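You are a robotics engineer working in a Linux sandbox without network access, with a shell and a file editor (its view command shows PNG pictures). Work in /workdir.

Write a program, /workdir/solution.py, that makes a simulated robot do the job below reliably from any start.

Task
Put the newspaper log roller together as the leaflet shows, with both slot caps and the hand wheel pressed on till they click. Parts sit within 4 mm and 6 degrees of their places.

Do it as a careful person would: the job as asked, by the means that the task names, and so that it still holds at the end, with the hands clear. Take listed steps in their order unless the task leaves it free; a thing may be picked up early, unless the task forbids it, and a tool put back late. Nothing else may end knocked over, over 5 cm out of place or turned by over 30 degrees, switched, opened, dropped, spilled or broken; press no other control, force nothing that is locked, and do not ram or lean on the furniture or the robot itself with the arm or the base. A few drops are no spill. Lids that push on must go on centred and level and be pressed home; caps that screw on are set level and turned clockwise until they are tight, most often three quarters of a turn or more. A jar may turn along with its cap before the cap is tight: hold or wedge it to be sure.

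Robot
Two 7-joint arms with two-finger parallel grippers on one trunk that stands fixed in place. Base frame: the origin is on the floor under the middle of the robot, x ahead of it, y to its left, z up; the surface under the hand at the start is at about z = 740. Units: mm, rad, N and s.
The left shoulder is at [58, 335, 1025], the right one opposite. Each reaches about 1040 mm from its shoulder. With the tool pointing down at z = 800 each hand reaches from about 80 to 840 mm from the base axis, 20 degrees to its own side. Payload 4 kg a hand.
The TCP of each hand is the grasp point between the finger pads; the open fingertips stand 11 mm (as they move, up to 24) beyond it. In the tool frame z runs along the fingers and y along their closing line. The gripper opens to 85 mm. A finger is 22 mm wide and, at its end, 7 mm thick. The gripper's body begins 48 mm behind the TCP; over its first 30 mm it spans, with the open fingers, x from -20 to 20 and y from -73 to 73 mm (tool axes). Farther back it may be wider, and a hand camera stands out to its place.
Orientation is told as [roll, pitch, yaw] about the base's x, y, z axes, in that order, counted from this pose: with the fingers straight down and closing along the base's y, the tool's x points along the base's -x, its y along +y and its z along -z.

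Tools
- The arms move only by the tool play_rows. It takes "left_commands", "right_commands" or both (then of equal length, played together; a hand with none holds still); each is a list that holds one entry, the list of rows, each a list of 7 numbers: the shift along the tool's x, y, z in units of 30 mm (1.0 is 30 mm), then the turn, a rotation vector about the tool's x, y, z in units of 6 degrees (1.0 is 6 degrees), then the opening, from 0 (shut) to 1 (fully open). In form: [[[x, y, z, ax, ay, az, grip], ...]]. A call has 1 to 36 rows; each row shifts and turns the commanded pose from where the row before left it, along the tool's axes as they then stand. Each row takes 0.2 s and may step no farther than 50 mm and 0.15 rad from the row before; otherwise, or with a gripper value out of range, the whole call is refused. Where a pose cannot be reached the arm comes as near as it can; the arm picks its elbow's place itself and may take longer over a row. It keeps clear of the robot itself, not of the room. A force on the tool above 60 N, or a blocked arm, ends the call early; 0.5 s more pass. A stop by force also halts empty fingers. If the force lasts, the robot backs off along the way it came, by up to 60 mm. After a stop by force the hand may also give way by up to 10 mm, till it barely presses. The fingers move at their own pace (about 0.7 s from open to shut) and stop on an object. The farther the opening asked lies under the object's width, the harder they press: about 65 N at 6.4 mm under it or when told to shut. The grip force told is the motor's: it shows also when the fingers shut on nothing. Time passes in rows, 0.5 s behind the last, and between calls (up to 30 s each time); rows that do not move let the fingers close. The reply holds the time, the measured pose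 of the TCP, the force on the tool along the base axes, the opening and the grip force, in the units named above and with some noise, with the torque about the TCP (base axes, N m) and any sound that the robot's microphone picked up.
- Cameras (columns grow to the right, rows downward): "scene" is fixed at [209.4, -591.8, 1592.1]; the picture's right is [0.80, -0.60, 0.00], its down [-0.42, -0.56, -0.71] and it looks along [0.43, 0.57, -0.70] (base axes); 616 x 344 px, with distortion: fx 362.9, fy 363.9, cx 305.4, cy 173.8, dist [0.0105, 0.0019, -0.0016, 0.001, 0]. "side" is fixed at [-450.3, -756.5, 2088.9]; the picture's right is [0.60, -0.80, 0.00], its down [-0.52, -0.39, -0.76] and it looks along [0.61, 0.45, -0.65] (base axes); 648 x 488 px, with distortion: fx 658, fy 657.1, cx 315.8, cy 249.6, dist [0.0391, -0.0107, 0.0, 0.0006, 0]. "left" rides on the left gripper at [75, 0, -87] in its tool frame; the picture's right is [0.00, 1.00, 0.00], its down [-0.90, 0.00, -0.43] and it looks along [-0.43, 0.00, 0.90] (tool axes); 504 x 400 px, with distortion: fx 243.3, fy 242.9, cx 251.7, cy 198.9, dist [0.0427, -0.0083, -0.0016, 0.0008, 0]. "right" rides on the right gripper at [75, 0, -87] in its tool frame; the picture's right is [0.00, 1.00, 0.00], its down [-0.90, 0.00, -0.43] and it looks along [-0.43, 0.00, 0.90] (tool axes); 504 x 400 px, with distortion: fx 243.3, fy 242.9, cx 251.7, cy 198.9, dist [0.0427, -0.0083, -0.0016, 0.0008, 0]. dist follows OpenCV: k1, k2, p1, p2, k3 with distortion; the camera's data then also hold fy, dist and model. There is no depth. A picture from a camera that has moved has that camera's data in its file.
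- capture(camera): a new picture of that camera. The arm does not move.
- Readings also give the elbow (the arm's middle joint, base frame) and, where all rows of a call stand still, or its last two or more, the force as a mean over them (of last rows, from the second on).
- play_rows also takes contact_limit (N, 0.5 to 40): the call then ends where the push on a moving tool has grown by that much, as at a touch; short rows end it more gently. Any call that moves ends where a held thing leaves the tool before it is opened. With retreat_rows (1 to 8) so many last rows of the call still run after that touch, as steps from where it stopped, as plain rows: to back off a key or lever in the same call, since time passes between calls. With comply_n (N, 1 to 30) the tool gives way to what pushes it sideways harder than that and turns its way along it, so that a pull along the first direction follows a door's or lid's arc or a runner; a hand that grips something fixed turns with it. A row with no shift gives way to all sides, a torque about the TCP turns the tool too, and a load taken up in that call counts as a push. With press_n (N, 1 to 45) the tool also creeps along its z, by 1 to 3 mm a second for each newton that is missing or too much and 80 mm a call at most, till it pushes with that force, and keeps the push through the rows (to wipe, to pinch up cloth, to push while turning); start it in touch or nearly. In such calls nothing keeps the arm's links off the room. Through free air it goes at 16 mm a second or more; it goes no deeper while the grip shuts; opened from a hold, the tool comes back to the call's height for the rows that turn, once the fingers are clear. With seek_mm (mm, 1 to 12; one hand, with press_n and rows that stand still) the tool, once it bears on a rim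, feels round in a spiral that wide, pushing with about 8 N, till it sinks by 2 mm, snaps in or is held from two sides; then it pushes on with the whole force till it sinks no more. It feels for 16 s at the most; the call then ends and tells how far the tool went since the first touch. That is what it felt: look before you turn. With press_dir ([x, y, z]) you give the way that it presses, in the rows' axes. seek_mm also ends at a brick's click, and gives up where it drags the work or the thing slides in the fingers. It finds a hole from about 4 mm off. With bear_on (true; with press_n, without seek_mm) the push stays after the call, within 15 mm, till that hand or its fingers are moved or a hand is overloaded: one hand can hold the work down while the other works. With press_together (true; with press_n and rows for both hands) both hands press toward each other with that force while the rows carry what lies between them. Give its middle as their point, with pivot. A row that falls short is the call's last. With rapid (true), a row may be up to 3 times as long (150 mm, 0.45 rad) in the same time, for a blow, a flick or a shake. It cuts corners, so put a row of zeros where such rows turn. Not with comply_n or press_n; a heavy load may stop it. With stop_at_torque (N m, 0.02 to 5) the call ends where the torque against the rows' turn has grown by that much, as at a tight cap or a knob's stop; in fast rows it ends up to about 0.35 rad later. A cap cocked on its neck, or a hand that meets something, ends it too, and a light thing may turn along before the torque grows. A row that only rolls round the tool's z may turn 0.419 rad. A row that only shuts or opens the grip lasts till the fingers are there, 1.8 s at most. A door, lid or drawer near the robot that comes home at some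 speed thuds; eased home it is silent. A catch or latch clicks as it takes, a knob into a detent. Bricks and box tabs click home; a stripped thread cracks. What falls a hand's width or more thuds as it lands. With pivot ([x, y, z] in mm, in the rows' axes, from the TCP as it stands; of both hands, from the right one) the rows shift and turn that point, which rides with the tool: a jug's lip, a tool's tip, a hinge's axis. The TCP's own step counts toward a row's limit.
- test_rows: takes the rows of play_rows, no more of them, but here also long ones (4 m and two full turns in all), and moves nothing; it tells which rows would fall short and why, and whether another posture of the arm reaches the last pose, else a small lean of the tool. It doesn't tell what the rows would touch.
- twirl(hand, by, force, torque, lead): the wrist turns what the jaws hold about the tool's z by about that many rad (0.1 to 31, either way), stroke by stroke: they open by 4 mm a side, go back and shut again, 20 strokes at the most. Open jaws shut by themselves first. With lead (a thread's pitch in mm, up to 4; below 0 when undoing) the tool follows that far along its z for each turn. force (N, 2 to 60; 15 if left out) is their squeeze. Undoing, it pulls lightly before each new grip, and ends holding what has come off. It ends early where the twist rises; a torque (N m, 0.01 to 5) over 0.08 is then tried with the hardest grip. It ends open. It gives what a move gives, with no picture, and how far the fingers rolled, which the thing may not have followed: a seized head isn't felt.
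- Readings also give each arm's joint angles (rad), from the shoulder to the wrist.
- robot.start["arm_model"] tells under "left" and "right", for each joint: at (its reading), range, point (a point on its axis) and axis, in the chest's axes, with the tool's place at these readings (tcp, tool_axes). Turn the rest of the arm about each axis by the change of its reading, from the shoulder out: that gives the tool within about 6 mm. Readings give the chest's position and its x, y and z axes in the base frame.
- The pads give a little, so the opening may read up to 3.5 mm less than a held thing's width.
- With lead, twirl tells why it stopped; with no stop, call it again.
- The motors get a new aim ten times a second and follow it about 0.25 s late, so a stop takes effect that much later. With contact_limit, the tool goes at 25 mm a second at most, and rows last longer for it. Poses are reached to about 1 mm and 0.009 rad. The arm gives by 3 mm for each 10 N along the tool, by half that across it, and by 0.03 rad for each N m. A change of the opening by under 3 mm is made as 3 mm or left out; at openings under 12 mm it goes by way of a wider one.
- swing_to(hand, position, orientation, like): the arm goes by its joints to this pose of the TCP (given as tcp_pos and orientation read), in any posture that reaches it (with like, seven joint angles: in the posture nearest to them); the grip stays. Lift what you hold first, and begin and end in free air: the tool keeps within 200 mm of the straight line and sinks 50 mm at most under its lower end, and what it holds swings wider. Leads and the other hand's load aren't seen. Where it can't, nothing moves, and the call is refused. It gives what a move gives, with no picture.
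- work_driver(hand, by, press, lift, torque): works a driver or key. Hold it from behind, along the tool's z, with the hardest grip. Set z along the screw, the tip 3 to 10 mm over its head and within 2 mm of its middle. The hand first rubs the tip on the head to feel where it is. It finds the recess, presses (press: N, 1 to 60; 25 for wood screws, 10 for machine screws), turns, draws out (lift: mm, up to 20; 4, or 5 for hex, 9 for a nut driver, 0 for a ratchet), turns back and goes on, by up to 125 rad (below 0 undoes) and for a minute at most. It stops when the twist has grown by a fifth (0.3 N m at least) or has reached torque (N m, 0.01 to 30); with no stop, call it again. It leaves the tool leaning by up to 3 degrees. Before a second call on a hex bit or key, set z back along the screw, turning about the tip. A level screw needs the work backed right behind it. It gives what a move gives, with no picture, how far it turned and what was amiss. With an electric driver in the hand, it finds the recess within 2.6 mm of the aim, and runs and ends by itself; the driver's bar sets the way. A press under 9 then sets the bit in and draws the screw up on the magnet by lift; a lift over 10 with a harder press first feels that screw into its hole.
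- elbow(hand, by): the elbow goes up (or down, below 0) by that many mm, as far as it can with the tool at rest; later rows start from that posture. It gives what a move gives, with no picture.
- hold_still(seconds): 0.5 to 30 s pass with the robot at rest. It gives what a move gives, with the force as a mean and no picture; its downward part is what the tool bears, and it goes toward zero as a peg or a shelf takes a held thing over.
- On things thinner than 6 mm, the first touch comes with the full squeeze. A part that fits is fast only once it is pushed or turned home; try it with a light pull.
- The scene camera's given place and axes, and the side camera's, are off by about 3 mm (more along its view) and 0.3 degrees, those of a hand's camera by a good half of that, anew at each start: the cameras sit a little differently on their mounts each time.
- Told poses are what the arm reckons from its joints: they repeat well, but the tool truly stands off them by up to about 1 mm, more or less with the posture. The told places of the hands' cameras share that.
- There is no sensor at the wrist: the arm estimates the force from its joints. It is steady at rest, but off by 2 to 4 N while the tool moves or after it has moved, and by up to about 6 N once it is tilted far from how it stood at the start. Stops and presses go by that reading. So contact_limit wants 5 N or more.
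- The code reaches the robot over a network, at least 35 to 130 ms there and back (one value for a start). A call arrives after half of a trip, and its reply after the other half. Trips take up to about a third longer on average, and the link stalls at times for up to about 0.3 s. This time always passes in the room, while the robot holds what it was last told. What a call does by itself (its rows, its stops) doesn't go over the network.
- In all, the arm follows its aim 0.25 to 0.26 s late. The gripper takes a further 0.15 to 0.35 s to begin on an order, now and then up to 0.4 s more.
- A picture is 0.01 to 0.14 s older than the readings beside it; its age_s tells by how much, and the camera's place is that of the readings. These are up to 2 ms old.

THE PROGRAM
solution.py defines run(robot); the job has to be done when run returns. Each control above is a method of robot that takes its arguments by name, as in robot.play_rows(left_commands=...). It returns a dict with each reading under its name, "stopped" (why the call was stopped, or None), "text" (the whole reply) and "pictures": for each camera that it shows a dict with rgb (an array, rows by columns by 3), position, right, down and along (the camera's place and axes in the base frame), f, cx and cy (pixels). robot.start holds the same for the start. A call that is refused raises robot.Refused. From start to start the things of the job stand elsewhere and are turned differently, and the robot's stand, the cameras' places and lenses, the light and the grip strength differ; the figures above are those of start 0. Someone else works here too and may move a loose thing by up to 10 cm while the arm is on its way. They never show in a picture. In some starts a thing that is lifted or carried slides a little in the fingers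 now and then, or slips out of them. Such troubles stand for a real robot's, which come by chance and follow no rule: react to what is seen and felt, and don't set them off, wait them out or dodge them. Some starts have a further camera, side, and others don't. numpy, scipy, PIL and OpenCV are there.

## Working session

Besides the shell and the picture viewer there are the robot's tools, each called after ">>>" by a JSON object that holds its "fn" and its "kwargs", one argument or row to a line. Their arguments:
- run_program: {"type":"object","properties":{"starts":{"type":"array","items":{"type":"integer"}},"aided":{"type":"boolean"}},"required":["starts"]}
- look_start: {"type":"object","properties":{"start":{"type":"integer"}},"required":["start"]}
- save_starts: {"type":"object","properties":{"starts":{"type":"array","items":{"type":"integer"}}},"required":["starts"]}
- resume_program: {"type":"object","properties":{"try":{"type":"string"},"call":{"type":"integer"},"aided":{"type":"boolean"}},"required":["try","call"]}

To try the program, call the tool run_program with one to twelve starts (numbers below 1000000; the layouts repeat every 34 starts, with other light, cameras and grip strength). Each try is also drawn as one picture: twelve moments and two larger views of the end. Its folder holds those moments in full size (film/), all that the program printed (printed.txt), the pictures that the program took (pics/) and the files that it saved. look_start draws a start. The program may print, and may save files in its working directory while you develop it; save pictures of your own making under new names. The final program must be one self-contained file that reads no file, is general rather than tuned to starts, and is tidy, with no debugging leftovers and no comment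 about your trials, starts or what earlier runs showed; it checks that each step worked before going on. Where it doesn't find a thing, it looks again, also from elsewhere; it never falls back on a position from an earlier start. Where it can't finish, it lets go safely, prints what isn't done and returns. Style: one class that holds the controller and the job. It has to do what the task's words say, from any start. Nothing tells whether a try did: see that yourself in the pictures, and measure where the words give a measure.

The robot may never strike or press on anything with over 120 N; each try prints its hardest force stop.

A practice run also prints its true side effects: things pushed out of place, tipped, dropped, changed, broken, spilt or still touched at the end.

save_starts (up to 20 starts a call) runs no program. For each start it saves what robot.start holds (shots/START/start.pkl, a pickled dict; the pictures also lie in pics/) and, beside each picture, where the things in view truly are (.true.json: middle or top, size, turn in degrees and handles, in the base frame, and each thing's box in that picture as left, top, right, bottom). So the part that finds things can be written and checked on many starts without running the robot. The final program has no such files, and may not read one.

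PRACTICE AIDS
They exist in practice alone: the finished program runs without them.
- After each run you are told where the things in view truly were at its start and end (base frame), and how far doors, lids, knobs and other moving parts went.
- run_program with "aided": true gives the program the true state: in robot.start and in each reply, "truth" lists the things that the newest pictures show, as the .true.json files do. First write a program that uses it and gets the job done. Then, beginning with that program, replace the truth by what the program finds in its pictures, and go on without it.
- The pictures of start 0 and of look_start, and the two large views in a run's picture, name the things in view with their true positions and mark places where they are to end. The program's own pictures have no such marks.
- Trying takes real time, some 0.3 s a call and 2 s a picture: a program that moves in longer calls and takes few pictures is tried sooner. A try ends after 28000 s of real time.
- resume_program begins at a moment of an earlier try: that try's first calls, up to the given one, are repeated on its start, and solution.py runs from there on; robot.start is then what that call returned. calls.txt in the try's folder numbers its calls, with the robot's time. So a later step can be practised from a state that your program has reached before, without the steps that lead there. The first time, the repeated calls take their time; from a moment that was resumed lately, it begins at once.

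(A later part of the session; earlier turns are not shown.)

```bash
cd /workdir && sed -n 1,330p src/c_vision.py
```

```text
# Seeing

FAINT, LIKELY, SURE, PLAIN = 0.18, 0.3, 0.45, 0.6
FLIPS = [SAME] + [turned(axis, 180) for axis in range(3)]


def colours_of(image):
    """The picture scaled to the table's white, and a mask for each colour of the things."""
    logs = np.log(image + 5)
    tint, light = logs[..., 0] - logs[..., 1], image.mean(2)
    cast = np.median(tint[light > np.percentile(light, 85)])
    plain = (light > 0.7 * np.percentile(light, 90)) & (np.abs(tint - cast) < 0.05)
    image = image / np.median(image[plain], axis=0)
    logs = np.log(image + 0.02)
    red, yellow, light = logs[..., 0] - logs[..., 1], logs[..., 1] - logs[..., 2], image.mean(2)
    grey = (np.abs(red) < 0.09) & (np.abs(yellow) < 0.16)
    table = np.float32(grey & (light > 0.55))
    around = cv2.blur(light * table, (31, 31)) / (cv2.blur(table, (31, 31)) + 1e-3)
    return image * 200, dict(
        blue=(yellow < -0.14) & (red < -0.06),
        green=(red < -0.09) & (yellow > 0.08),
        yellow=(red > 0.05) & (yellow > 0.45) & (yellow > 2.4 * red),
        wood=(red > 0.09) & (yellow > 0.2) & (yellow < 0.7),
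        dark=(light < 0.5) & (np.abs(red) < 0.13) & (np.abs(yellow) < 0.2),
        brass=(red > 0.06) & (yellow > 0.2) & (yellow > 2.1 * red),
        steel=grey & (light > 0.3),
        shine=grey & (light > 0.3) & (np.abs(light - around) > 0.1),
        print=light < 0.6,
        white=grey & (light > 0.8))


def view_of(picture, hand, tool, opening, mount):
    """A hand camera's picture with all that is needed to measure in it."""
    T = np.eye(4)
    T[:3] = np.column_stack([picture[key] for key in ('right', 'down', 'along', 'position')])
    T[:3, :3] = Rotation.from_matrix(T[:3, :3]).as_matrix()
    image, colours = colours_of(cv2.GaussianBlur(picture['rgb'].astype(np.float32), (0, 0), 0.7))
    nearness = {name: cv2.dilate(np.uint8(30 + 70 * mask), np.ones((5, 5))) for name, mask in colours.items()}
    return Data(T=T @ mount, image=image, colours=colours, nearness=nearness, size=np.array(image.shape[1::-1]),
                focus=np.array([picture['f'], picture.get('fy', picture['f'])]),
                centre=np.array([picture['cx'], picture['cy']]), lens=picture.get('dist', np.zeros(5)),
                hand=hand, opening=opening, gripper=Data(shape=gripper_shape(round(opening)), T=tool))


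def project(view, points):
    local = (points - view.T[:3, 3]) @ view.T[:3, :3]
    x, y = np.clip(local[:, :2] / np.maximum(local[:, 2:], 1e-3), -1.6, 1.6).T
    k1, k2, p1, p2, k3 = view.lens
    r2 = x * x + y * y
    scale = 1 + r2 * (k1 + r2 * (k2 + r2 * k3))
    return np.c_[x * scale + 2 * p1 * x * y + p2 * (r2 + 2 * x * x),
                 y * scale + 2 * p2 * x * y + p1 * (r2 + 2 * y * y)] * view.focus + view.centre


def sample(image, pixels):
    return cv2.remap(image, pixels.astype(np.float32), None, cv2.INTER_LINEAR, borderMode=cv2.BORDER_REPLICATE)


def rays(view, pixels):
    bent = (np.asarray(pixels) - view.centre) / view.focus
    local = np.c_[bent / (1 + view.lens[0] * (bent * bent).sum(1, keepdims=True)), np.ones(len(bent))]
    return local @ view.T[:3, :3].T / norm(local, axis=1, keepdims=True)


def on_level(view, pixel, z):
    """Where the ray of this pixel meets the level z."""
    ray = rays(view, [pixel])[0]
    return view.T[:3, 3] + ray * (z - view.T[2, 3]) / min(ray[2], -0.05)


def in_sight(view, points, others):
    """The indices of the points that lie in the picture, with none of these things before them."""
    pixels = project(view, points)
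    index = np.flatnonzero(((pixels > 3) & (pixels < view.size - 4)).all(1))
    if not len(index):
        return index
    eye, middle = view.T[:3, 3], points[index].mean(0)
    spread, way = norm(points[index] - middle, axis=1).max(), middle - eye
    near = [view.gripper] if view.gripper else []
    for thing in others:
        offset = carry(thing.T, thing.shape.centre) - eye
        if norm(offset - way * np.clip(offset @ way / (way @ way), 0, 1)) < spread + thing.shape.radius:
            near.append(thing)
    return index[~hidden(walls_of(near), points[index], eye, 0.8)] if near else index


def edges_in_sight(view, thing, others, outline_only=False):
    """The edge samples that the camera should see: points, directions and weights."""
    model = thing.shape
    eye = carry(inv(thing.T), view.T[:3, 3])
    first, second = (((eye - model.points) * normal).sum(1) > 0 for normal in model.normals)
    index = np.flatnonzero(np.where(model.smooth | outline_only, first ^ second, first | second))
    index = index[in_sight(view, carry(thing.T, model.points[index]), [t for t in others if t is not thing])]
    index = index[~hidden(model.walls, model.points[index], eye, -0.02)]
    return carry(thing.T, model.points[index]), model.along[index] @ thing.T[:3, :3].T, model.weight[index]


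def across_edges(view, colour, points, along, reach):
    """The picture on a line across each edge sample, and how likely each step of it is an edge of this colour."""
    pixels = project(view, points)
    tangent = project(view, points + 0.2 * along) - pixels
    tangent /= norm(tangent, axis=1, keepdims=True) + 1e-9
    normal = tangent[:, ::-1] * [1, -1]
    steps = np.arange(-reach - 1, reach + 1.01, 0.5)
    line = pixels[:, None] + steps[:, None] * normal[:, None]
    profile = sum(sample(view.image, line + side * tangent[:, None]) for side in (-1.2, 0, 1.2)) / 3
    slope = norm(profile[:, 2:] - profile[:, :-2], axis=2)
    peaks = (slope[:, 1:-1] >= slope[:, :-2]) & (slope[:, 1:-1] > slope[:, 2:])
    return Data(pixels=pixels, normal=normal, steps=steps[2:-2], profile=profile, slope=slope,
                likely=peaks * sample(view.nearness[colour], line[:, 2:-2]) / 100)


def find_edges(view, colour, points, along, reach):
    """For each edge sample: its pixel and normal, the offset to the nearest clear edge, and its strength."""
    line, rows = across_edges(view, colour, points, along, reach), np.arange(len(points))
    merit = line.likely * np.minimum(line.slope[:, 1:-1], 25) * np.exp(-0.5 * (line.steps / (0.6 * reach)) ** 2)
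    best = merit.argmax(1)
    before, top, after = (line.slope[rows, best + k] for k in range(3))
    offset = line.steps[best] + 0.25 * (before - after) / np.minimum(before - 2 * top + after, -1e-6)
    # Blur shifts an edge toward its darker side.
    ends = [line.profile[rows, np.clip(best + k, 0, len(line.steps) + 3)].mean(1) + 1 for k in (-2, 6)]
    offset += 0.3 * np.log(ends[1] / ends[0])
    return line.pixels, line.normal, offset * (merit.max(1) > 0), np.minimum(top, 12.5) * line.likely[rows, best]


def freedom(members, frame, mm, degrees):
    """Lets these things or views move together, by about so much along and round a frame's axes.

    Without a frame each moves in its own axes.
    """
    return Data(members=[(m, SAME if frame is None else inv(m.T) @ frame) for m in members], moved=np.zeros(6),
                sigma=np.r_[np.broadcast_to(mm, 3), np.radians(np.broadcast_to(degrees, 3))] + 1e-6)


def lying(thing, mm=20, degrees=15):
    """The freedom of a thing that lies on the table, or else anyhow."""
    if not thing.way:
        return freedom([thing], None, np.minimum(mm, 10), min(degrees, 8))
    upright = np.abs(thing.way.T[2, :3]).round()
    return freedom([thing], None, mm * (1 - upright), degrees * upright)


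def leverage(view, thing, points, normal, free):
    """By how many pixels each edge sample moves along its normal with each of this freedom's six motions."""
    pixels, rows = project(view, points), np.zeros((len(points), 6))
    slope = np.column_stack([((project(view, points + step) - pixels) * normal).sum(1) / 0.01
                             for step in 0.01 * np.eye(3)])
    for member, local in free.members:
        if member is thing or member is view:
            frame = member.T @ local
            effect = np.c_[slope @ frame[:3, :3], np.cross(points - frame[:3, 3], slope) @ frame[:3, :3]]
            rows += effect if member is thing else -effect
    return rows


def displace(free, change):
    free.moved += change
    for member, local in free.members:
        member.T = member.T @ local @ pose(change[:3], change[3:]) @ inv(local)


def fit(pairs, freedoms, others, doubt):
    """Moves things and views, off by up to doubt mm, till each pair of a view and a thing agrees in its edges."""
    sigma = np.concatenate([f.sigma for f in freedoms])
    for span in np.geomspace(doubt, 0.7, 3 + int(2 * np.log(doubt))):
        matrix, vector = np.diag(1 / sigma ** 2), -np.concatenate([f.moved for f in freedoms]) / sigma ** 2
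        for view, thing in pairs:
            points, along, weight = edges_in_sight(view, thing, others)
            if len(points) < 3:
                continue
            reach = max(1.5, span * view.focus[0] / norm(points.mean(0) - view.T[:3, 3]))
            _, normal, offset, strength = find_edges(view, thing.kind.colour, points, along, reach)
            weight = weight * np.clip((strength - 2.5) / 10, 0, 1) / (1 + (offset / (0.3 * reach)) ** 2) ** 2
            rows = np.hstack([leverage(view, thing, points, normal, free) for free in freedoms])
            matrix += rows.T @ (rows * weight[:, None])
            vector += rows.T @ (weight * offset)
        for free, change in zip(freedoms, np.linalg.solve(matrix, vector).reshape(-1, 6)):
            displace(free, change)


def locate(pairs, free, others):
    """Fits things whose edges may be mistaken for their neighbours, starting from the best of thousands of moves."""
    lines = []
    for view, thing in pairs:
        points, along, weight = edges_in_sight(view, thing, others)
        if len(points) >= 3:
            line = across_edges(view, thing.kind.colour, points, along, 30)
            clear = weight[:, None] * line.likely * np.clip((line.slope[:, 1:-1] - 2.5) / 10, 0, 1)
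            clear = np.max([np.roll(clear, k, axis=1) * (1 - abs(k) / 4) for k in range(-3, 4)], axis=0)
            lines.append((clear, 2 * leverage(view, thing, points, line.normal, free) * free.sigma))

    def ranked(moves):
        merit = -(moves ** 2).sum(1)
        for clear, lever in lines:
            columns = np.clip(np.rint(moves @ lever.T + clear.shape[1] // 2), 0, clear.shape[1] - 1).astype(int)
            merit += clear[np.arange(len(clear)), columns].sum(1)
        return moves[np.argsort(-merit)]

    rng = np.random.default_rng(0)
    moves = rng.normal(0, 1.2, (1500, 6))
    for _ in range(6):
        moves = np.repeat(ranked(moves)[:15], 30, axis=0)
        moves += rng.normal(0, 1.5, moves.shape) * rng.random((len(moves), 1)) * (rng.random(moves.shape) < 0.3)
    displace(free, ranked(moves)[0] * free.sigma)
    fit(pairs, [free], others, 1.2)


def coloured(view, colour, points, others):
    """For those of the points that are in sight: whether the picture has this colour there."""
    columns, rows = project(view, points[in_sight(view, points, others)]).round().astype(int).T
    return view.colours[colour][rows, columns]


def collar_share(T, views, others, default):
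    """The share of the views of the spindle's long end that show its brass collar on the grey journal."""
    shown = [(coloured(view, 'steel', carry(T, JOURNAL), others), coloured(view, 'brass', carry(T, COLLAR), others))
             for view in views]
    found = [grey.mean() > 0.3 and brass.any() for grey, brass in shown if len(grey) > 1 and len(brass) > 13]
    return min(1.3 * np.mean(found), 1) if found else default


def evidence(thing, views, others):
    """How much of the thing these views show, and the shares of its colour and outline found there."""
    others = [t for t in others if t is not thing]
    colour, outline, found = [], np.zeros(3), np.zeros(3)
    for view in views:
        shown = coloured(view, thing.kind.colour, carry(thing.T, thing.shape.core), others)
        if len(shown) < 5:
            continue
        colour += list(shown)
        points, along, weight = edges_in_sight(view, thing, others, outline_only=True)
        if len(points):
            slack = max(1, 0.7 * view.focus[0] / norm(points.mean(0) - view.T[:3, 3]))
            _, _, offset, strength = find_edges(view, thing.kind.colour, points, along, 2.5 * slack)
            direction = np.abs(along @ thing.T[:3, :3]).argmax(1)
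            outline += np.bincount(direction, weight, 3)
            found += np.bincount(direction, weight * np.clip((strength - 2.5) / 4, 0, 1)
                                 * np.clip(2 - np.abs(offset) / slack, 0, 1), 3)
    share = sum(colour) / max(len(colour), 1)
    if thing.kind is SPINDLE:
        share *= 0.4 + 0.6 * collar_share(thing.T, views, others, 0.8)
        share *= 1 - 0.5 * collar_share(thing.T @ HALF_TURN[1], views, others, 0)
    edges = (found / np.sqrt(outline + 1)).sum() / max((outline / np.sqrt(outline + 1)).sum(), 1)
    return Data(seen=len(colour) / len(thing.shape.core), colour=share, edges=edges, score=share * edges)


def silhouette(view, solids, T, origin=(0, 0), size=None):
    canvas = np.zeros(tuple(view.size if size is None else size)[::-1], np.uint8)
    for solid in solids:
        corners = ((project(view, carry(T, solid)) - origin) * 16).astype(np.int32)
        cv2.fillConvexPoly(canvas, cv2.convexHull(corners), 1, cv2.LINE_8, 4)
    return canvas


def patches_of(view, kind):
    """Where the table shows the colour by which this kind of thing stands out."""
    mask = view.colours['shine' if kind is SPINDLE else kind.colour]
    white = cv2.findNonZero(cv2.erode(view.colours['white'].astype(np.uint8), np.ones((7, 7))))
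    if white is None:
        return mask
    return mask & (cv2.fillConvexPoly(np.zeros(mask.shape, np.uint8), cv2.convexHull(white), 1) > 0)


def colour_map(view, kind, others):
    """+1 where the picture has this kind's colour, -1 where not, and 0 where a known thing is."""
    known = silhouette(view, view.gripper.shape.solids, view.gripper.T)
    for thing in others:
        known |= silhouette(view, thing.shape.solids, thing.T)
    return (2 * patches_of(view, kind).astype(np.float32) - 1) * (cv2.dilate(known, np.ones((5, 5))) == 0)


def template(view, model, T):
    """Weights that add up to 1 on a colour map that shows the model alone, and their top left pixel."""
    pixels = project(view, carry(T, np.vstack(model.body)))
    origin = np.floor(pixels.min(0)).astype(int) - 5
    inside = silhouette(view, model.body, T, origin, np.ceil(pixels.max(0)).astype(int) + 6 - origin)
    border = cv2.dilate(inside, np.ones((9, 9), np.uint8)) - inside
    return (0.65 * inside / max(inside.sum(), 1) - 0.35 * border / max(border.sum(), 1)).astype(np.float32), origin


def guesses(kind, lies, view, others):
    """Rough poses in which a thing of this kind, in one of these lies, would explain a patch of its colour."""
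    signs = colour_map(view, kind, others)
    patches = cv2.morphologyEx((signs > 0).astype(np.uint8), cv2.MORPH_OPEN, np.ones((3, 3)))
    _, _, stats, middles = cv2.connectedComponentsWithStats(cv2.dilate(patches, np.ones((3, 3))))
    margin = 400
    signs = np.pad(signs, margin)
    step = np.clip(30 * np.median(kind.shape.extent) / kind.shape.extent.max(), 4, 12)
    both_ways = any(apart(twin, HALF_TURN[1])[1] < 1 for twin in kind.twins)
    result = []
    for (*_, width, height, area), middle in zip(stats[1:], middles[1:]):
        for way in lies:
            spot = on_level(view, middle, TABLE + carry(way.T, kind.shape.centre)[2])
            if not all(low < c < high for c, (low, high) in zip(spot, TABLE_AREA)):
                continue
            for yaw in np.arange(0, 180 if both_ways and abs(way.T[2, 2]) > 0.5 else 360, step):
                T = turned(2, yaw) @ way.T
                T[:3, 3] = spot - T[:3, :3] @ kind.shape.centre
                weights, origin = template(view, kind.shape, T)
                if area < 0.15 * (weights > 0).sum() or max(weights.shape) > margin:
                    break
                slack = np.minimum(np.abs([width, height] - np.array(weights.shape[::-1])) // 2 + 12, 100)
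                x, y = np.maximum(origin - slack + margin, 0)
                window = signs[y:y + weights.shape[0] + 2 * slack[1], x:x + weights.shape[1] + 2 * slack[0]]
                _, score, _, at = cv2.minMaxLoc(cv2.matchTemplate(window, weights, cv2.TM_CCORR))
                if score > 0.3:
                    pixel = project(view, spot[None])[0] + np.add(at, (x, y)) - margin - origin
                    T[:3, 3] += on_level(view, pixel, spot[2]) - spot
                    result.append(thing_at(kind, T, way, score))
    return result


def mismatch(kind, A, B):
    """The distance and the least angle between two poses of a thing, counting its look-alike attitudes."""
    relative = A[:3, :3].T @ B[:3, :3]
    best = max(np.trace(relative @ twin[:3, :3]) for twin in kind.twins)
    return norm(A[:3, 3] - B[:3, 3]), np.degrees(np.arccos(np.clip((best - 1) / 2, -1, 1)))


def in_place(part, T, slack=3.3):
    return np.less(mismatch(part.kind, part.T, T), (slack, 5)).all()


def fitted(guess, views, others):
    """Fits a rough pose to these views and notes its score; a thing that leans on something keeps the views."""
    others = others + rests_of([guess])
    fit([(view, guess) for view in views], [lying(guess)], others, 10)
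    proof = evidence(guess, views, others)
    guess.score = proof.score * proof.seen / (proof.seen + 0.2) * (1 if guess.way is guess.kind.lies[0] else 0.85)
```

```bash
cd /workdir && sed -n 330,626p src/c_vision.py
```

```text
    guess.score = proof.score * proof.seen / (proof.seen + 0.2) * (1 if guess.way is guess.kind.lies[0] else 0.85)
    guess.views = [] if guess.way else views
    return guess


def slid(shaft, views, others, flips=(SAME,)):
    """The shaft moved along its axis, and in the best of these attitudes, to where its ends show best."""
    options = [thing_at(shaft.kind, shaft.T @ pose((0, y, 0)) @ flip, shaft.way)
               for y, flip in product(range(-32, 33, 2), flips)]
    others = others + rests_of([shaft])
    return max(options, key=lambda option: evidence(option, views, others).score - apart(option.T, shaft.T)[0] / 1000)


def best_of(rough, views, others):
    """Fits the most likely of these rough poses and returns the one with the best evidence, or None."""
    tried, best = [], None
    for guess in sorted(rough, key=lambda g: -g.score):
        if any(way is guess.way and np.less(mismatch(guess.kind, T, guess.T), (7, 10)).all() for way, T in tried):
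            continue
        tried.append((guess.way, guess.T))
        best = better(best, fitted(guess, views, others))
        if len(tried) == 12 or best.score > 0.78:
            break
    if best and best.kind in SHAFTS:
        best = better(best, fitted(slid(best, views, others, HALF_TURN), views, others))
    return best


def centred(spindle, rough, views, others):
    """The best of a spindle's rough fit and of close fits beside its old pose: its highlight draws a wide fit aside."""
    options = [thing_at(SPINDLE, spindle.T @ pose((aside, 0, 0)), spindle.way) for aside in range(-6, 7, 2)]

    def scored(option):
        around = others + rests_of([option])
        outline = np.mean([overlap(view, option, around) for view in views])
        option.score, option.views = evidence(option, views, around).score + max(outline, 0) / 3, rough.views
        return option

    def closely_fitted(option):
        fit([(view, option) for view in views], [lying(option)], others + rests_of([option]), 2.5)
        return scored(option)

    best = better(*map(closely_fitted, options))
    return better(scored(rough), best, closely_fitted(slid(best, views, others)))


def seen_again(part, views, others):
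    """The part as these views show it, if it lies about where it did; else None."""
    seen = best_of([thing_at(part.kind, part.T, part.way)], views, others)
    locate([(view, seen) for view in views], lying(seen, 1 + seen.shape.extent / 40, 0.7), others + rests_of([seen]))
    seen.score = evidence(seen, views, others + rests_of([seen])).score
    if part.kind is SPINDLE:
        seen = centred(part, seen, views, others)
    return seen if seen.score > SURE else None


def better(*things):
    return max(filter(None, things), key=lambda thing: thing.score, default=None)


def find(kind, views, others, hints=(), lies=None, least=LIKELY):
    """A thing of this kind that these views show on the table besides the known ones, or None."""
    lies = lies or [way for way in kind.lies if apart(way.T, SAME)[1] < 1]
    best = best_of(hints, views, others)
    if best is None or best.score < 0.7:
        rough = sorted((g for view in views for g in guesses(kind, lies, view, others)), key=lambda g: -g.score)[:150]
        for guess in rough:
            core = carry(guess.T, kind.shape.core[:40])
            shown = np.concatenate([coloured(view, kind.colour, core, others) for view in views])
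            guess.score *= (shown.sum() / (len(shown) + 1)) ** 2 * (1 if guess.way is kind.lies[0] else 0.8)
        best = better(best, best_of(rough, views, others))
    return best if best and best.score > least else None


def clues(view, kind, others):
    """Where the picture has this kind's colour unexplained, and up to what height each pixel may hide a thing."""
    alike, dull = silhouette(view, view.gripper.shape.solids, view.gripper.T), {'dark', 'steel', 'print'}
    cover = np.zeros(alike.shape, np.float32)
    for thing in others:
        for rank, solid in enumerate(thing.shape.solids):
            mask = silhouette(view, [solid], thing.T)
            cover = np.maximum(cover, mask * np.float32(carry(thing.T, solid)[:, 2].max()))
            colour = thing.kind.colour if rank < len(thing.shape.body) else 'steel'
            if colour == kind.colour or {colour, kind.colour} <= dull:
                alike |= mask
    known, own = (cover > 0).astype(np.uint8), view.colours[kind.colour]
    unsure = (cv2.dilate(alike, np.ones((5, 5))) > 0) | (cv2.dilate(known, np.ones((5, 5))) > known)
    fresh = (patches_of(view, kind) | own & (known > 0)) & ~unsure
    cover[unsure | own & (kind is not SPINDLE)] = np.inf
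    return Data(view=view, cover=cover, fresh=cv2.morphologyEx(np.uint8(fresh), cv2.MORPH_OPEN, np.ones((2, 2))) > 0)


def votes(clue, points):
    """+1 for the points that lie before a fresh patch, -1 for those that cannot be part of the thing, else 0."""
    pixels = project(clue.view, points)
    inside = ((pixels > 0) & (pixels < clue.view.size - 1)).all(1)
    columns, rows = (pixels * inside[:, None]).round().astype(int).T
    return inside * np.where(clue.fresh[rows, columns], 1.0, -1.0 * (points[:, 2] > clue.cover[rows, columns]))


def evolve(kind, marks, spot, others, rng):
    """Breeds poses near this spot, in any attitude, till they fill the fresh patches and nothing else."""
    model, eyes, ways = kind.shape, [], []
    for clue in marks:
        way = rays(clue.view, np.argwhere(clue.fresh)[:, ::-1])
        way = rng.permutation(way[norm(np.cross(way, spot - clue.view.T[:3, 3]), axis=1) < model.radius + 10])[:40]
        eyes, ways = eyes + [clue.view.T[:3, 3]] * len(way), ways + list(way)
    if not ways:
        return []
    eyes, ways, core = np.array(eyes), np.array(ways), model.core[:40] - model.centre
    near = [t for t in others if gap(walls_of([t]), spot[None])[0] < model.radius + 10]

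    def merit(places, turns):
        R = turns.as_matrix()
        points = (places[:, None] + core @ R.transpose(0, 2, 1)).reshape(-1, 3)
        filled = sum(votes(clue, points) for clue in marks) / len(marks)
        if near:
            filled -= 2 * (gap(walls_of(near), points) < -1)
        start, way = (eyes - places[:, None]) @ R, ways @ R + 1e-9
        crossings = np.array([(side * model.extent - start) / way for side in (-0.5, 0.5)])
        covered = (crossings.min(0).max(2) < crossings.max(0).min(2)).mean(1)
        sunk = np.maximum(TABLE - points[:, 2], 0)
        return (filled - sunk / 2).reshape(len(places), -1).mean(1) + covered

    count = 1500
    places = spot + rng.normal(0, 0.2 * model.radius, (count, 3))
    turns = (Rotation.from_rotvec(rng.normal(0, 0.25, (count, 3)))
             * Rotation.from_rotvec(UP * rng.uniform(0, 7, (count, 1)))
             * Rotation.from_matrix([kind.lies[k].T[:3, :3] for k in rng.integers(len(kind.lies), size=count)]))
    for spread in np.geomspace(0.25, 0.015, 14):
        parents = np.repeat(np.argsort(-merit(places, turns))[:25], 12)
        noise = rng.normal(0, spread, (2, len(parents), 3)) * (np.arange(len(parents)) % 12 > 0)[:, None]
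        places, turns = places[parents] + 0.5 * model.radius * noise[0], Rotation.from_rotvec(noise[1]) * turns[parents]
    T = pose(places[0], turns[0].as_rotvec())
    return [thing_at(kind, T @ flip @ pose(-model.centre)) for flip in FLIPS]


def hunt(kind, views, others):
    """The thing of this kind that best explains the fresh patches of its colour, however it lies; or None."""
    marks = [clues(view, kind, others) for view in views]
    grid = box(*(np.arange(low, high, 8) for low, high in TABLE_AREA), TABLE + np.arange(6, 150, 12))
    tally = sum(votes(clue, grid) for clue in marks)
    best, rng = None, np.random.default_rng(0)
    for attempt in range(12):
        if best and attempt % 3:
            spot = carry(best.T, kind.shape.centre)
        elif tally.max() >= 2:
            around = norm(grid - grid[tally.argmax()], axis=1) < 2 * kind.shape.radius
            spot = grid[around & (tally >= 0.7 * tally.max())].mean(0)
            tally[around] = 0
        else:
            break
        shown = [clue for clue in marks if len(in_sight(clue.view, spot[None], []))]
        best = better(best, best_of(evolve(kind, shown, spot, others, rng), [clue.view for clue in shown], others))
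        if best and best.score > 0.75 - 0.04 * attempt:
            break
    return best


def polished(rough, views, others):
    """The thing in whichever pose within a finger's width of this one its edges suit best."""
    levers = np.sqrt((rough.shape.extent ** 2).sum() - rough.shape.extent ** 2) / 2
    best = fitted(thing_at(rough.kind, rough.T), views, others)
    for mm in (7, 5, 3):
        moved = thing_at(best.kind, best.T)
        locate([(view, moved) for view in views], freedom([moved], None, mm, np.degrees(mm / levers)), others)
        best = better(best, fitted(moved, views, others))
    return best


def search(kind, views, others, hints):
    """A thing of this kind that lies in any way, on the table or on other things; or None."""
    best = find(kind, views, others, hints, kind.lies)
    if best and best.way and best.score > 0.75:
        return best
    options = [*hints, best, hunt(kind, views, others)]
    best = better(best, *(polished(rough, views, others) for rough in options if rough and not rough.way))
    return best if best and best.score > FAINT else None


def underside_shade(T, views):
    """How bright the middle of the underside of a cap in this pose is, against its skin; middling if out of sight."""
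    def shades(view, points):
        return sample(view.image, project(view, carry(T, points))[None]).mean(2)

    middle = box(np.linspace(-15, 15, 16), np.linspace(-5, 5, 7), (-8,))
    facing = [view for view in views for way in [view.T[:3, 3] - carry(T, (0, 0, -8))]
              if way @ T[:3, 2] < -0.12 * norm(way) and len(in_sight(view, carry(T, middle), [])) > 80]
    skin = min(np.median(shades(view, CAP.shape.core)) for view in views)
    return min((np.percentile(shades(view, middle), 10) / skin for view in facing), default=0.63)


def settled(kind, T):
    """A thing of this kind that lies on the bare table, as near to this pose as it can."""
    way, twin = max(product([way for way in kind.lies if not way.rest], kind.twins),
                    key=lambda pair: (pair[0].T @ pair[1])[2, :3] @ T[2, :3])
    heading = turn_of(T @ inv(way.T @ twin))[2]
    return thing_at(kind, pose((*T[:2, 3], TABLE), UP * heading) @ way.T, way)


def at_rest(part, views, others):
    """The part as one that lies on the bare table if it nearly does, for its height is hard to see."""
    flat = settled(part.kind, part.T)
    propped = gap(walls_of(others), carry(flat.T, flat.shape.points)).min() < -2
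    if part.way or propped or not np.less(mismatch(part.kind, flat.T, part.T), (7, 9)).all():
        return part
    return flat if best_of([flat], views, others).score > 0.7 * part.score else part


def right_way_up(part, views, others):
    """Settles where the open side of a cap or of the trough is, which their outlines hardly tell."""
    if part.kind is TROUGH and part.T[2, 2] < 0:
        part.T = part.T @ UPSIDE_DOWN
    if part.kind is not CAP:
        return part
    rolled = [part.T @ turned(0, angle) for angle in range(0, 360, 90)]
    caps = [best_of([settled(CAP, T) if part.way else thing_at(CAP, T)], views, others) for T in rolled]
    return min(caps, key=lambda cap: underside_shade(cap.T, views) - cap.score / 2)


def overlap(view, thing, others):
    """The share of the thing's outline that has its colour just inside and another just outside."""
    points, along, weight = edges_in_sight(view, thing, others, outline_only=True)
    if not len(points):
        return 0
    pixels, normal, _, _ = find_edges(view, thing.kind.colour, points, along, 1.5)
    body = silhouette(view, thing.shape.body, thing.T)
    sides = [tuple(np.clip(pixels + side * normal, 0, view.size - 1).round().astype(int).T[::-1]) for side in (2, -2)]
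    change = [np.subtract(*(mask[side].astype(int) for side in sides))
              for mask in (body, view.colours[thing.kind.colour])]
    direction = np.abs(along @ thing.T[:3, :3]).argmax(1)
    found, outline = (np.bincount(direction, weight * share, 3) for share in (change[0] * change[1], np.abs(change[0])))
    return (found / np.sqrt(outline + 1)).sum() / max((outline / np.sqrt(outline + 1)).sum(), 1)


def in_fingers(view, held, others, swing):
    """Where a held part is: it may have slid down between the pads, and turned there by up to swing degrees."""
    tool, options = view.gripper.T, []
    play = ((3, 0.3, 3), (0.3, 2.5, 0.3)) if swing else ((1.5, 0.3, 1.5), 0.3)
    for gripped, slide, turn in product(held.gripped, range(0, 25, 6), range(-swing, swing + 1, 8)):
        swung = tool @ turned(1, turn) @ gripped
        part = thing_at(held.kind, shifted(swung, -UP * slide))
        locate([(view, part)], freedom([part], tool, *play), others)
        merit = evidence(part, [view], others).score + overlap(view, part, others)
        options.append((merit - 0.015 * apart(part.T, swung)[0] - 0.02 * apart(part.T, tool @ gripped)[1], part))
    part = max(options, key=lambda option: option[0])[1]
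    if swing and held.kind in SHAFTS:
        part = slid(part, [view], others)
        locate([(view, part)], freedom([part], tool, *play), others)
    part.score = evidence(part, [view], others).score
    return part


def as_seen(view, machine, others):
    """The things of the machine, moved together to where this view shows them."""
    machine = [Data(**vars(thing)) for thing in machine]
    together = freedom(machine, machine[0].T, (1.3, 1.3, 0.7), (0.05, 0.05, 0.2))
    locate([(view, thing) for thing in machine], together, machine + others)
    return machine


def trough_as_seen(views, machine, others):
    """The trough as views from both sides show it: down in its rim, or riding on the rim's far or near side."""
    base, trough, *rest = machine
    for view in views:
        view.T = base.T @ inv(as_seen(view, [base, *rest], others + [trough])[0].T) @ view.T
    others, options = [base, *rest, *others], []
    for side in (0, 1, -1):
        seen = thing_at(TROUGH, trough.T @ pose((4 * side, 0, 3 * abs(side))) @ turned(1, -6 * side))
        play = freedom([seen], None, (2.5 if side else 1, 1.2, 0.3), (0.2, 0.4, 1.2))
        locate([(view, seen) for view in views], play, others)
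        seen.score = evidence(seen, views, others).score + np.mean([overlap(view, seen, others) for view in views]) / 2
        options.append(seen)
    return better(*options)


def calibrate(views, base):
    """Corrects these views for how each hand's camera sits on its mount, and returns the corrections.

    Each view is first laid on the base by itself; the last fit hands that turn over to the mounts and the base.
    """
    pairs, freedoms, first = [(view, base) for view in views], [lying(base)], {}
    for hand in HANDS:
        own = [view for view in views if view.hand == hand]
        bare = [Data(**{**vars(view), 'gripper': None}) for view in own]
        pads = [(copy, thing_at(Data(colour='white', shape=pad_shape(view.opening)), view.gripper.T))
                for view, copy in zip(own, bare)]
        first[hand] = inv(bare[0].T), bare[0]
        freedoms += [freedom(own + bare, None, 0, 0.25), freedom(own + bare, None, (2.5, 2.5, 3.5), 0)]
        locate(pads, freedoms[-1], [])
        pairs += pads
    fit(pairs[:len(views)], freedoms[:1], [], 10)
    for view in views:
        locate([(view, base)], wide := freedom([view], None, 1, (0.5, 0.5, 0.25)), [])
        freedoms.append(Data(**{**vars(freedom([view], None, 0.4, 0.03)), 'moved': wide.moved}))
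    fit(pairs, freedoms, [], 2.5)
    return {hand: back @ view.T for hand, (back, view) in first.items()}
```

```bash
cd /workdir && cat src/d_reach.py; cat dev/bc.py; cat dev/c3.py; ls closes | grep trough | wc -l
```

```text
# Reaching and holding

DOWN = np.diag([-1.0, 1.0, -1.0, 1.0])
UPPER_ARM, FOREARM, WRIST = 420.7, 314.4, 309.5
OPEN = 85
SKEWS = np.array(sorted(range(-24, 25, 4), key=abs))
SKEW_TURNS = [np.array([turned(axis, skew) for skew in SKEWS]) for axis in (0, 1)]


def hand_pose(x, y, z, yaw, lean_x=0, lean_y=0):
    """The tool's pose: fingers down, turned by yaw, then leaned about the base's x and y."""
    return pose((x, y, z), (lean_x, lean_y, 0)) @ pose(turn=(0, 0, yaw)) @ DOWN


def arm_state(shoulder, tools):
    """For tool poses: the way from shoulder to wrist, the yaw that suits the wrist best, and the twist from it."""
    arm = tools[..., :3, 3] - WRIST * tools[..., :3, 2] - shoulder
    easy = np.arctan2(arm[..., 1], arm[..., 0]) + np.pi
    yaw = np.arctan2(-tools[..., 1, 0] - tools[..., 0, 1], tools[..., 1, 1] - tools[..., 0, 0])
    return arm, easy, (yaw - easy + np.pi) % (2 * np.pi) - np.pi


def stance(shoulder, T):
    """The arguments of hand_pose() for this pose, with the yaw that the wrist can reach."""
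    _, easy, twist = arm_state(shoulder, T)
    lean = np.cross(T[:3, 2], UP)
    lean *= np.arctan2(norm(lean), -T[2, 2]) / (norm(lean) + 1e-12)
    return np.r_[T[:3, 3], easy + twist, lean[:2]]


def corner(a, b, opposite):
    """The angle between two sides of a triangle."""
    return np.arccos(np.clip((a * a + b * b - opposite * opposite) / (2 * a * b), -1, 1))


def strain(shoulder, tools, most_twist=2.6):
    """How awkward these tool poses are for the arm; infinite where it cannot take them in its usual posture."""
    arm, _, twist = arm_state(shoulder, tools)
    stretch, level = norm(arm, axis=-1), norm(arm[..., :2], axis=-1)
    rise = np.arctan2(arm[..., 2], level)
    upper, fore = rise + corner(UPPER_ARM, stretch, FOREARM), rise - corner(FOREARM, stretch, UPPER_ARM)
    outward = (arm[..., :2] * tools[..., :2, 2]).sum(-1) / level
    onward = np.cos(fore) * outward + np.sin(fore) * tools[..., 2, 2]
    inward = np.sin(fore) * outward - np.cos(fore) * tools[..., 2, 2]
    lean = np.arccos(np.clip(-tools[..., 2, 2], -1, 1))
    possible = ((stretch > 290) & (stretch < 726) & (upper < 1.42) & (inward > 0.15) & (onward > -0.39)
                & (lean < 1.15) & (np.abs(twist) < most_twist))
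    return np.where(possible, (lean / 0.45) ** 2 + (twist / 2.2) ** 4 + np.maximum(stretch - 690, 0) / 50, np.inf)


def reaches(shoulder, T):
    return np.isfinite(strain(shoulder, T, np.pi))


def within_reach(shoulder, T):
    """This pose, leaned outward or inward as far as the arm needs it; unchanged if no lean helps."""
    axis = np.cross(T[:3, 3] - shoulder, UP)
    leans = np.outer(sorted(0.04 * np.arange(-15, 28), key=abs), axis / norm(axis))
    leaned = np.tile(T, (len(leans), 1, 1))
    leaned[:, :3, :3] = Rotation.from_rotvec(leans).as_matrix() @ T[:3, :3]
    return leaned[reaches(shoulder, leaned).argmax()]


def path(shoulder, poses, step, turn=0.14):
    """The poses, at most so far apart, on the way from the first of these through all others."""
    stances = [stance(shoulder, T) for T in poses]
    for a, b in zip(stances, stances[1:]):
        count = int(max(norm((b - a)[:3]) / step, (abs(b[3] - a[3]) + norm((b - a)[4:])) / turn)) + 1
        yield from (hand_pose(*(a + (b - a) * k / count)) for k in range(1, count + 1))


def clearance(points, tools, things):
    """How near these points of the hand come to the things and the table, in any of these tool poses."""
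    least = np.inf
    for tool in tools:
        placed = carry(tool, points)
        least = min(least, placed[:, 2].min() - TABLE)
        for thing in things:
            local = carry(inv(thing.T), placed)
            near = norm(local - thing.shape.centre, axis=1) < thing.shape.radius + 30
            if near.any():
                least = min(least, gap(thing.shape.walls, local[near]).min())
    return least


def route_for(shoulder, start, target, load, things):
    """That way to the target, straight or from one of its sides, on which the load passes the fewest tall things."""
    hazards = [(walls_of([thing]), corners[:, 2].min(), corners[:, 2].max() - TABLE)
               for thing in things for corners in [carry(thing.T, np.vstack(thing.shape.solids))]]

    def risk(route):
        shadows = np.vstack([carry(T, load) for T in route]) * (1, 1, 0)
        rooms = [(top, gap(walls, shadows + UP * (foot + 4)).reshape(len(route), -1).min(1))
                 for walls, foot, top in hazards]
        near = [(2 + top / 15) * np.clip(1 - room / 50, 0, 1) for top, room in rooms]
        awkward = [1 if reaches(shoulder, within_reach(shoulder, T)) else 30 for T in route if not reaches(shoulder, T)]
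        return len(route) + np.max(near, axis=0).sum() + sum(awkward)

    sides = [shifted(target, carry(turned(2, yaw), (distance, 0, 0)))
             for yaw, distance in product(range(0, 360, 45), (110, 190))]
    detours = [[], *([side] for side in sides), *([shifted(start, (side - start)[:3, 3]), side] for side in sides)]
    return min(([start, *path(shoulder, [start, *detour, target], 25)] for detour in detours), key=risk)


def snag_of(board, base):
    """Where the base's pins pass through a board that has fallen onto them; None if they do not."""
    pins = carry(base.T, PINS)
    through = pins[gap(walls_of([board]), pins) < -2]
    return through.mean(0) if len(through) else None


def way_out(start, points, things):
    """The least level shift after which these points of a hand and its load can rise; none if none helps.

    A part in a close fit needs none as long as rising does not make the fit closer.
    """
    def free(shifts, margin):
        return all(clearance(points, [shifted(start, shift)], things) > margin for shift in shifts)

    rise, snug = np.outer(range(8, 140, 8), UP), min(clearance(points, [start], things), 0) - 1
    if not free(rise, snug):
        for distance, yaw in product((12, 24, 36, 48), range(0, 360, 45)):
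            aside = carry(turned(2, yaw), (distance, 0, 0))
            if free(aside + rise, 1) and free(np.linspace(aside, 0, distance // 4, endpoint=False) + rise[0], -1):
                return aside
    return np.zeros(3)


def before_push(shoulder, tool, part, spot, shift, things):
    """The pose in this attitude from which the shut fingertips push a part along a line through a spot; or None."""
    fingers, walls = hand_points(0), walls_of([part])
    tips = carry(tool, fingers[fingers[:, 2] > 0])
    into = spot - tips[tips[:, 2] < tips[:, 2].min() + 1.5].mean(0)
    behind = next(place for place in into - np.outer(np.arange(600) / 2, shift / norm(shift))
                  if gap(walls, tips + place).min() > 2)
    poses = np.array([shifted(tool, behind + step) for step in (UP * 50, UP * 20, 0, shift / 2, shift)])
    return poses[2] if reaches(shoulder, poses[1:]).all() and clearance(fingers, poses, things) > 1 else None


def strokes(shoulder, part, things):
    """The ways to push a part into the open, each as a merit, a first pose and a shift."""
    outline, walls = carry(part.T, part.shape.points), walls_of(things)
    middle, height = carry(part.T, part.shape.centre), outline[:, 2].max() - TABLE
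    easy = arm_state(shoulder, pose(middle) @ DOWN)[1]
    for heading, twist, share in product(range(0, 360, 30), (0, -1.6, 1.6), (0.5, 0.75, 0.88)):
        shift = carry(turned(2, heading), (55, 0, 0))
        rooms = [gap(walls, outline + shift * k / 4).min() for k in range(5)]
        tool = within_reach(shoulder, hand_pose(*(middle - shift), easy + twist))
        tool = before_push(shoulder, tool, part, (*middle[:2], TABLE + share * height), shift, things)
        if tool is not None and min(rooms) > min(rooms[0], 10) - 1:
            yield min(rooms[-1], 40) - norm(middle + shift - shoulder) / 5 - 20 * share, tool, shift


def strokes_home(shoulder, trough, home, things):
    """The ways to push the trough across into its rim, nearer to the end that is farther off; as in strokes()."""
    ends = box((0,), (-60, 60), (-14,))
    off = (carry(inv(home) @ trough.T, ends) - ends)[:, 0]
    shift = -home[:3, 0] * np.sign(off.sum()) * (np.abs(off).mean() + 2)
    spot = carry(trough.T, (np.sign(off.sum()) * 26, np.average(ends[:, 1], weights=np.abs(off)), 10.5))
    for aside, away in product(np.arange(-6, 7) / 20, (0.06, 0, -0.03, -0.06, -0.3)):
        tool = before_push(shoulder, hand_pose(*spot, np.pi, aside, away), trough, spot, shift, things)
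        if tool is not None:
            yield clearance(hand_points(0), [shifted(tool, shift)], things) - 5 * abs(aside), tool, shift


def grasps(kind, hold):
    """The tool's poses in a part's axes for this way to hold it, square and askew, each with a cost.

    A grasp is watched if the hand's camera sees the part's end.
    """
    across, outline = np.eye(3)[hold.axis], np.vstack(kind.shape.body[:1] if kind is SPINDLE else kind.shape.body)
    poses, costs, watched = [], [], []
    for point, (rank, bite), side, angle in product(hold.points, enumerate(hold.bites), (1, -1), range(0, 360, 6)):
        z = turned(hold.axis, angle)[:3, :3] @ np.roll(across, 1)
        T = pose(z * (bite - tip_reach(hold.width)))
        T[:3, :3] = np.column_stack([np.cross(side * across, z), side * across, z])
        poses.append(shifted(SKEW_TURNS[hold.axis != 1] @ T, point))
        costs.append(rank + abs(point[1]) / 30 + (hold is not kind.grips[0]))
        corners = carry(inv(poses[-1][0]), outline) - CAMERA
        watched.append((corners[:, 0] < 0.16 * corners[:, 2]).all())
    return Data(hold=hold, T=np.array(poses), cost=np.array(costs), watched=np.array(watched))


def effort(shoulder, width, tools, shift):
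    """The strain of gripping in these poses and of moving on by the shift; infinite where the table is in the way."""
    result = np.maximum(strain(shoulder, tools), strain(shoulder, shifted(tools, shift)))
    points = hand_points(width)
    possible = tools[np.isfinite(result)]
    lowest = (possible[:, 2, :3] @ points[ConvexHull(points).vertices].T).min(1) + possible[:, 2, 3]
    result[np.isfinite(result)] += np.where(lowest > TABLE + 1.5, 0, np.inf)
    return result


def plans(shoulders, ways, part, goal):
    """The grasps with which an arm reaches both the part and its goal, each with its easiest poses at both ends.

    A part that is not in a holder may be taken with the pads a little askew; it mostly rights itself between them.
    One that hangs on a pin would jam unless it is taken close to that pin.
    """
    twins = np.array(part.kind.twins)
    count = 1 if part.way and part.way.rest else len(SKEWS)
    skew_costs = (SKEWS[:count] / 5) ** 2
    for way, hand in product(ways, HANDS):
        for batch in batches(np.flatnonzero(way.watched | bool(goal.lie)), 100):
            shoulder, width = shoulders[hand], way.hold.width
            ends = effort(shoulder, width, goal.T @ twins @ way.T[batch, :1], -goal.way * (goal.depth + 7))
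            batch, ends = (values[np.isfinite(ends.min(1))] for values in (batch, ends))
            tools = part.T @ twins[:, None] @ way.T[batch, None, :count]
            starts = effort(shoulder, width, tools, UP * 25) + skew_costs
            if part.snag is not None:
                starts += np.maximum(norm(tools[..., :2, 3] - part.snag[:2], axis=-1) - 12, 0) / 2
            for k, start, end in zip(batch, starts, ends):
                if np.isfinite(least := way.cost[k] + start.min() + end.min() + apart(part.T, goal.T)[0] / 100):
                    yield Data(hand=hand, shoulder=shoulder, part=part, goal=goal, hold=way.hold, skewed=way.T[k],
                               cost=least, starts=start - start.min(), ends=end - end.min())


def completed(plan, things, openings):
    """Gives the plan its easiest poses in which the hand touches nothing else; None if there are none.

    For each pose that was tried on the part, openings keeps how wide the fingers can be there.
    """
    width, goal, twins = plan.hold.width, plan.goal, plan.part.kind.twins
    others = [thing for thing in things if thing is not plan.part]
    rise = [UP * height for height in (0, 12, 30, 60)]

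    def free(opening, tool, shifts, obstacles, margin):
        return all(clearance(hand_points(opening), [shifted(tool, shift)], obstacles) > margin for shift in shifts)

    def widest(tool):
        if tool.tobytes() not in openings:
            sizes = np.minimum(width + np.array([26, 18, 12]), OPEN).tolist() * free(width, tool, rise[:1], others, 1.5)
            openings[tool.tobytes()] = next((size for size in sizes if free(size, tool, rise, things, 2)), None)
        return openings[tool.tobytes()]

    def arrives(twin, grasp):
        tool = shifted(goal.T @ twin @ grasp, UP * goal.let_go)
        shifts = rise + [-goal.way * (goal.depth + 7)]
        return reaches(plan.shoulder, tool) and free(width + 5, tool, shifts, others, 1.5)

    def cheapest(costs, count):
        order = np.column_stack(np.unravel_index(np.argsort(costs, axis=None)[:count], costs.shape))
        return [(costs[tuple(index)], *index) for index in order if costs[tuple(index)] < np.inf]

    for first, turn, skew in cheapest(plan.starts, 30):
        plan.take = twins[turn] @ plan.skewed[skew]
        if opening := widest(plan.part.T @ plan.take):
            options = plan.skewed[sorted({0, skew})]
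            for second, turn in cheapest(plan.ends, 4):
                if all(arrives(twins[turn], grasp) for grasp in options[:1 if goal.lie else 2]):
                    plan.twin, plan.opening, plan.gripped = twins[turn], opening, list(inv(options))
                    plan.cost += first + second
                    return plan
            break
    return None


def easiest(options, things, openings):
    """The completed plan of the least cost among these, or None."""
    best = None
    for plan in sorted(options, key=lambda option: option.cost)[:2000]:
        if best and plan.cost >= best.cost:
            break
        if completed(plan, things, openings) and (best is None or plan.cost < best.cost):
            best = plan
    return best
# benchmark of the close-up stage of the search for a fallen part
from bf import *
def loadc(f):
    c=load(f); raw=pickle.load(open(f,'rb')); c.rough=heavy(raw['rough']); d=raw['snap']; M,S,P=([heavy(x) for x in d[k]] for k in('machine','scenery','loose')); c.things=M+S+P+rests_of(P); c.base=M[0].T; return c
def one(f):
    c=loadc(f); t0=time.process_time(); kind=c.kind
    b=s0.search(kind,c.V,c.things,[thing_at(kind,c.rough.T,c.rough.way)])
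    if b: b=s0.right_way_up(s0.at_rest(b,c.V,c.things),c.V,c.things)
    e=norm(middle(kind,b.T)-c.t['centre']) if b else 999
    return f[7:-4],c.t['centre'],c.t['tilt'],e,b.score if b else 0,time.process_time()-t0
if __name__=='__main__':
    cv2.setNumThreads(1)
    F=sorted(f for a in (sys.argv[1:] or ['']) for f in glob.glob(f'closes/*{a}*'))
    R=mp.Pool(2).map(one,F,1)
    for r in R:
        if r[3]>3.5 or r[4]<.6 or len(F)<12: print('%s %s t%s err %.1f score %.2f cpu %.1f'%r)
    print(len(R),'ok',sum(r[3]<=3.5 for r in R),'mean score %.3f cpu %.1f'%(np.mean([r[4] for r in R]),np.mean([r[5] for r in R])))
# fallen caps: shade and edge score of the four attitudes
from bc import *
def one(f):
    c=loadc(f); kind=c.kind
    b=s0.search(kind,c.V,c.things,[thing_at(kind,c.rough.T,c.rough.way)])
    if not b: return f,c.t,None
    p=s0.at_rest(b,c.V,c.things)
    caps=[s0.best_of([settled(CAP,T) if p.way else thing_at(CAP,T)],c.V,c.things) for T in [p.T@turned(0,a) for a in range(0,360,90)]]
    return f,c.t,[(round(np.degrees(np.arccos(np.clip(q.T[2,2],-1,1)))),s0.underside_shade(q.T,c.V),s0.evidence(q,c.V,c.things).score,q.T,bool(q.way)) for q in caps]
if __name__=='__main__':
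    cv2.setNumThreads(1)
    R=mp.Pool(2).map(one,sorted(glob.glob('closes/*cap*')),1); pickle.dump(R,open('/tmp/c3.pkl','wb'))
    for f,t,o in R:
        if o is None: print(f,None); continue
        k=int(np.argmin([q[1] for q in o]))
        print(f[7:-8].ljust(18),t['centre'][2],str(t['tilt']).rjust(3),'T' if o[0][4] else '-',' '.join(f"{'*' if i==k else ' '}{q[0]:3d}:{q[1]:.2f}/{q[2]:.2f}" for i,q in enumerate(o)))
33
```

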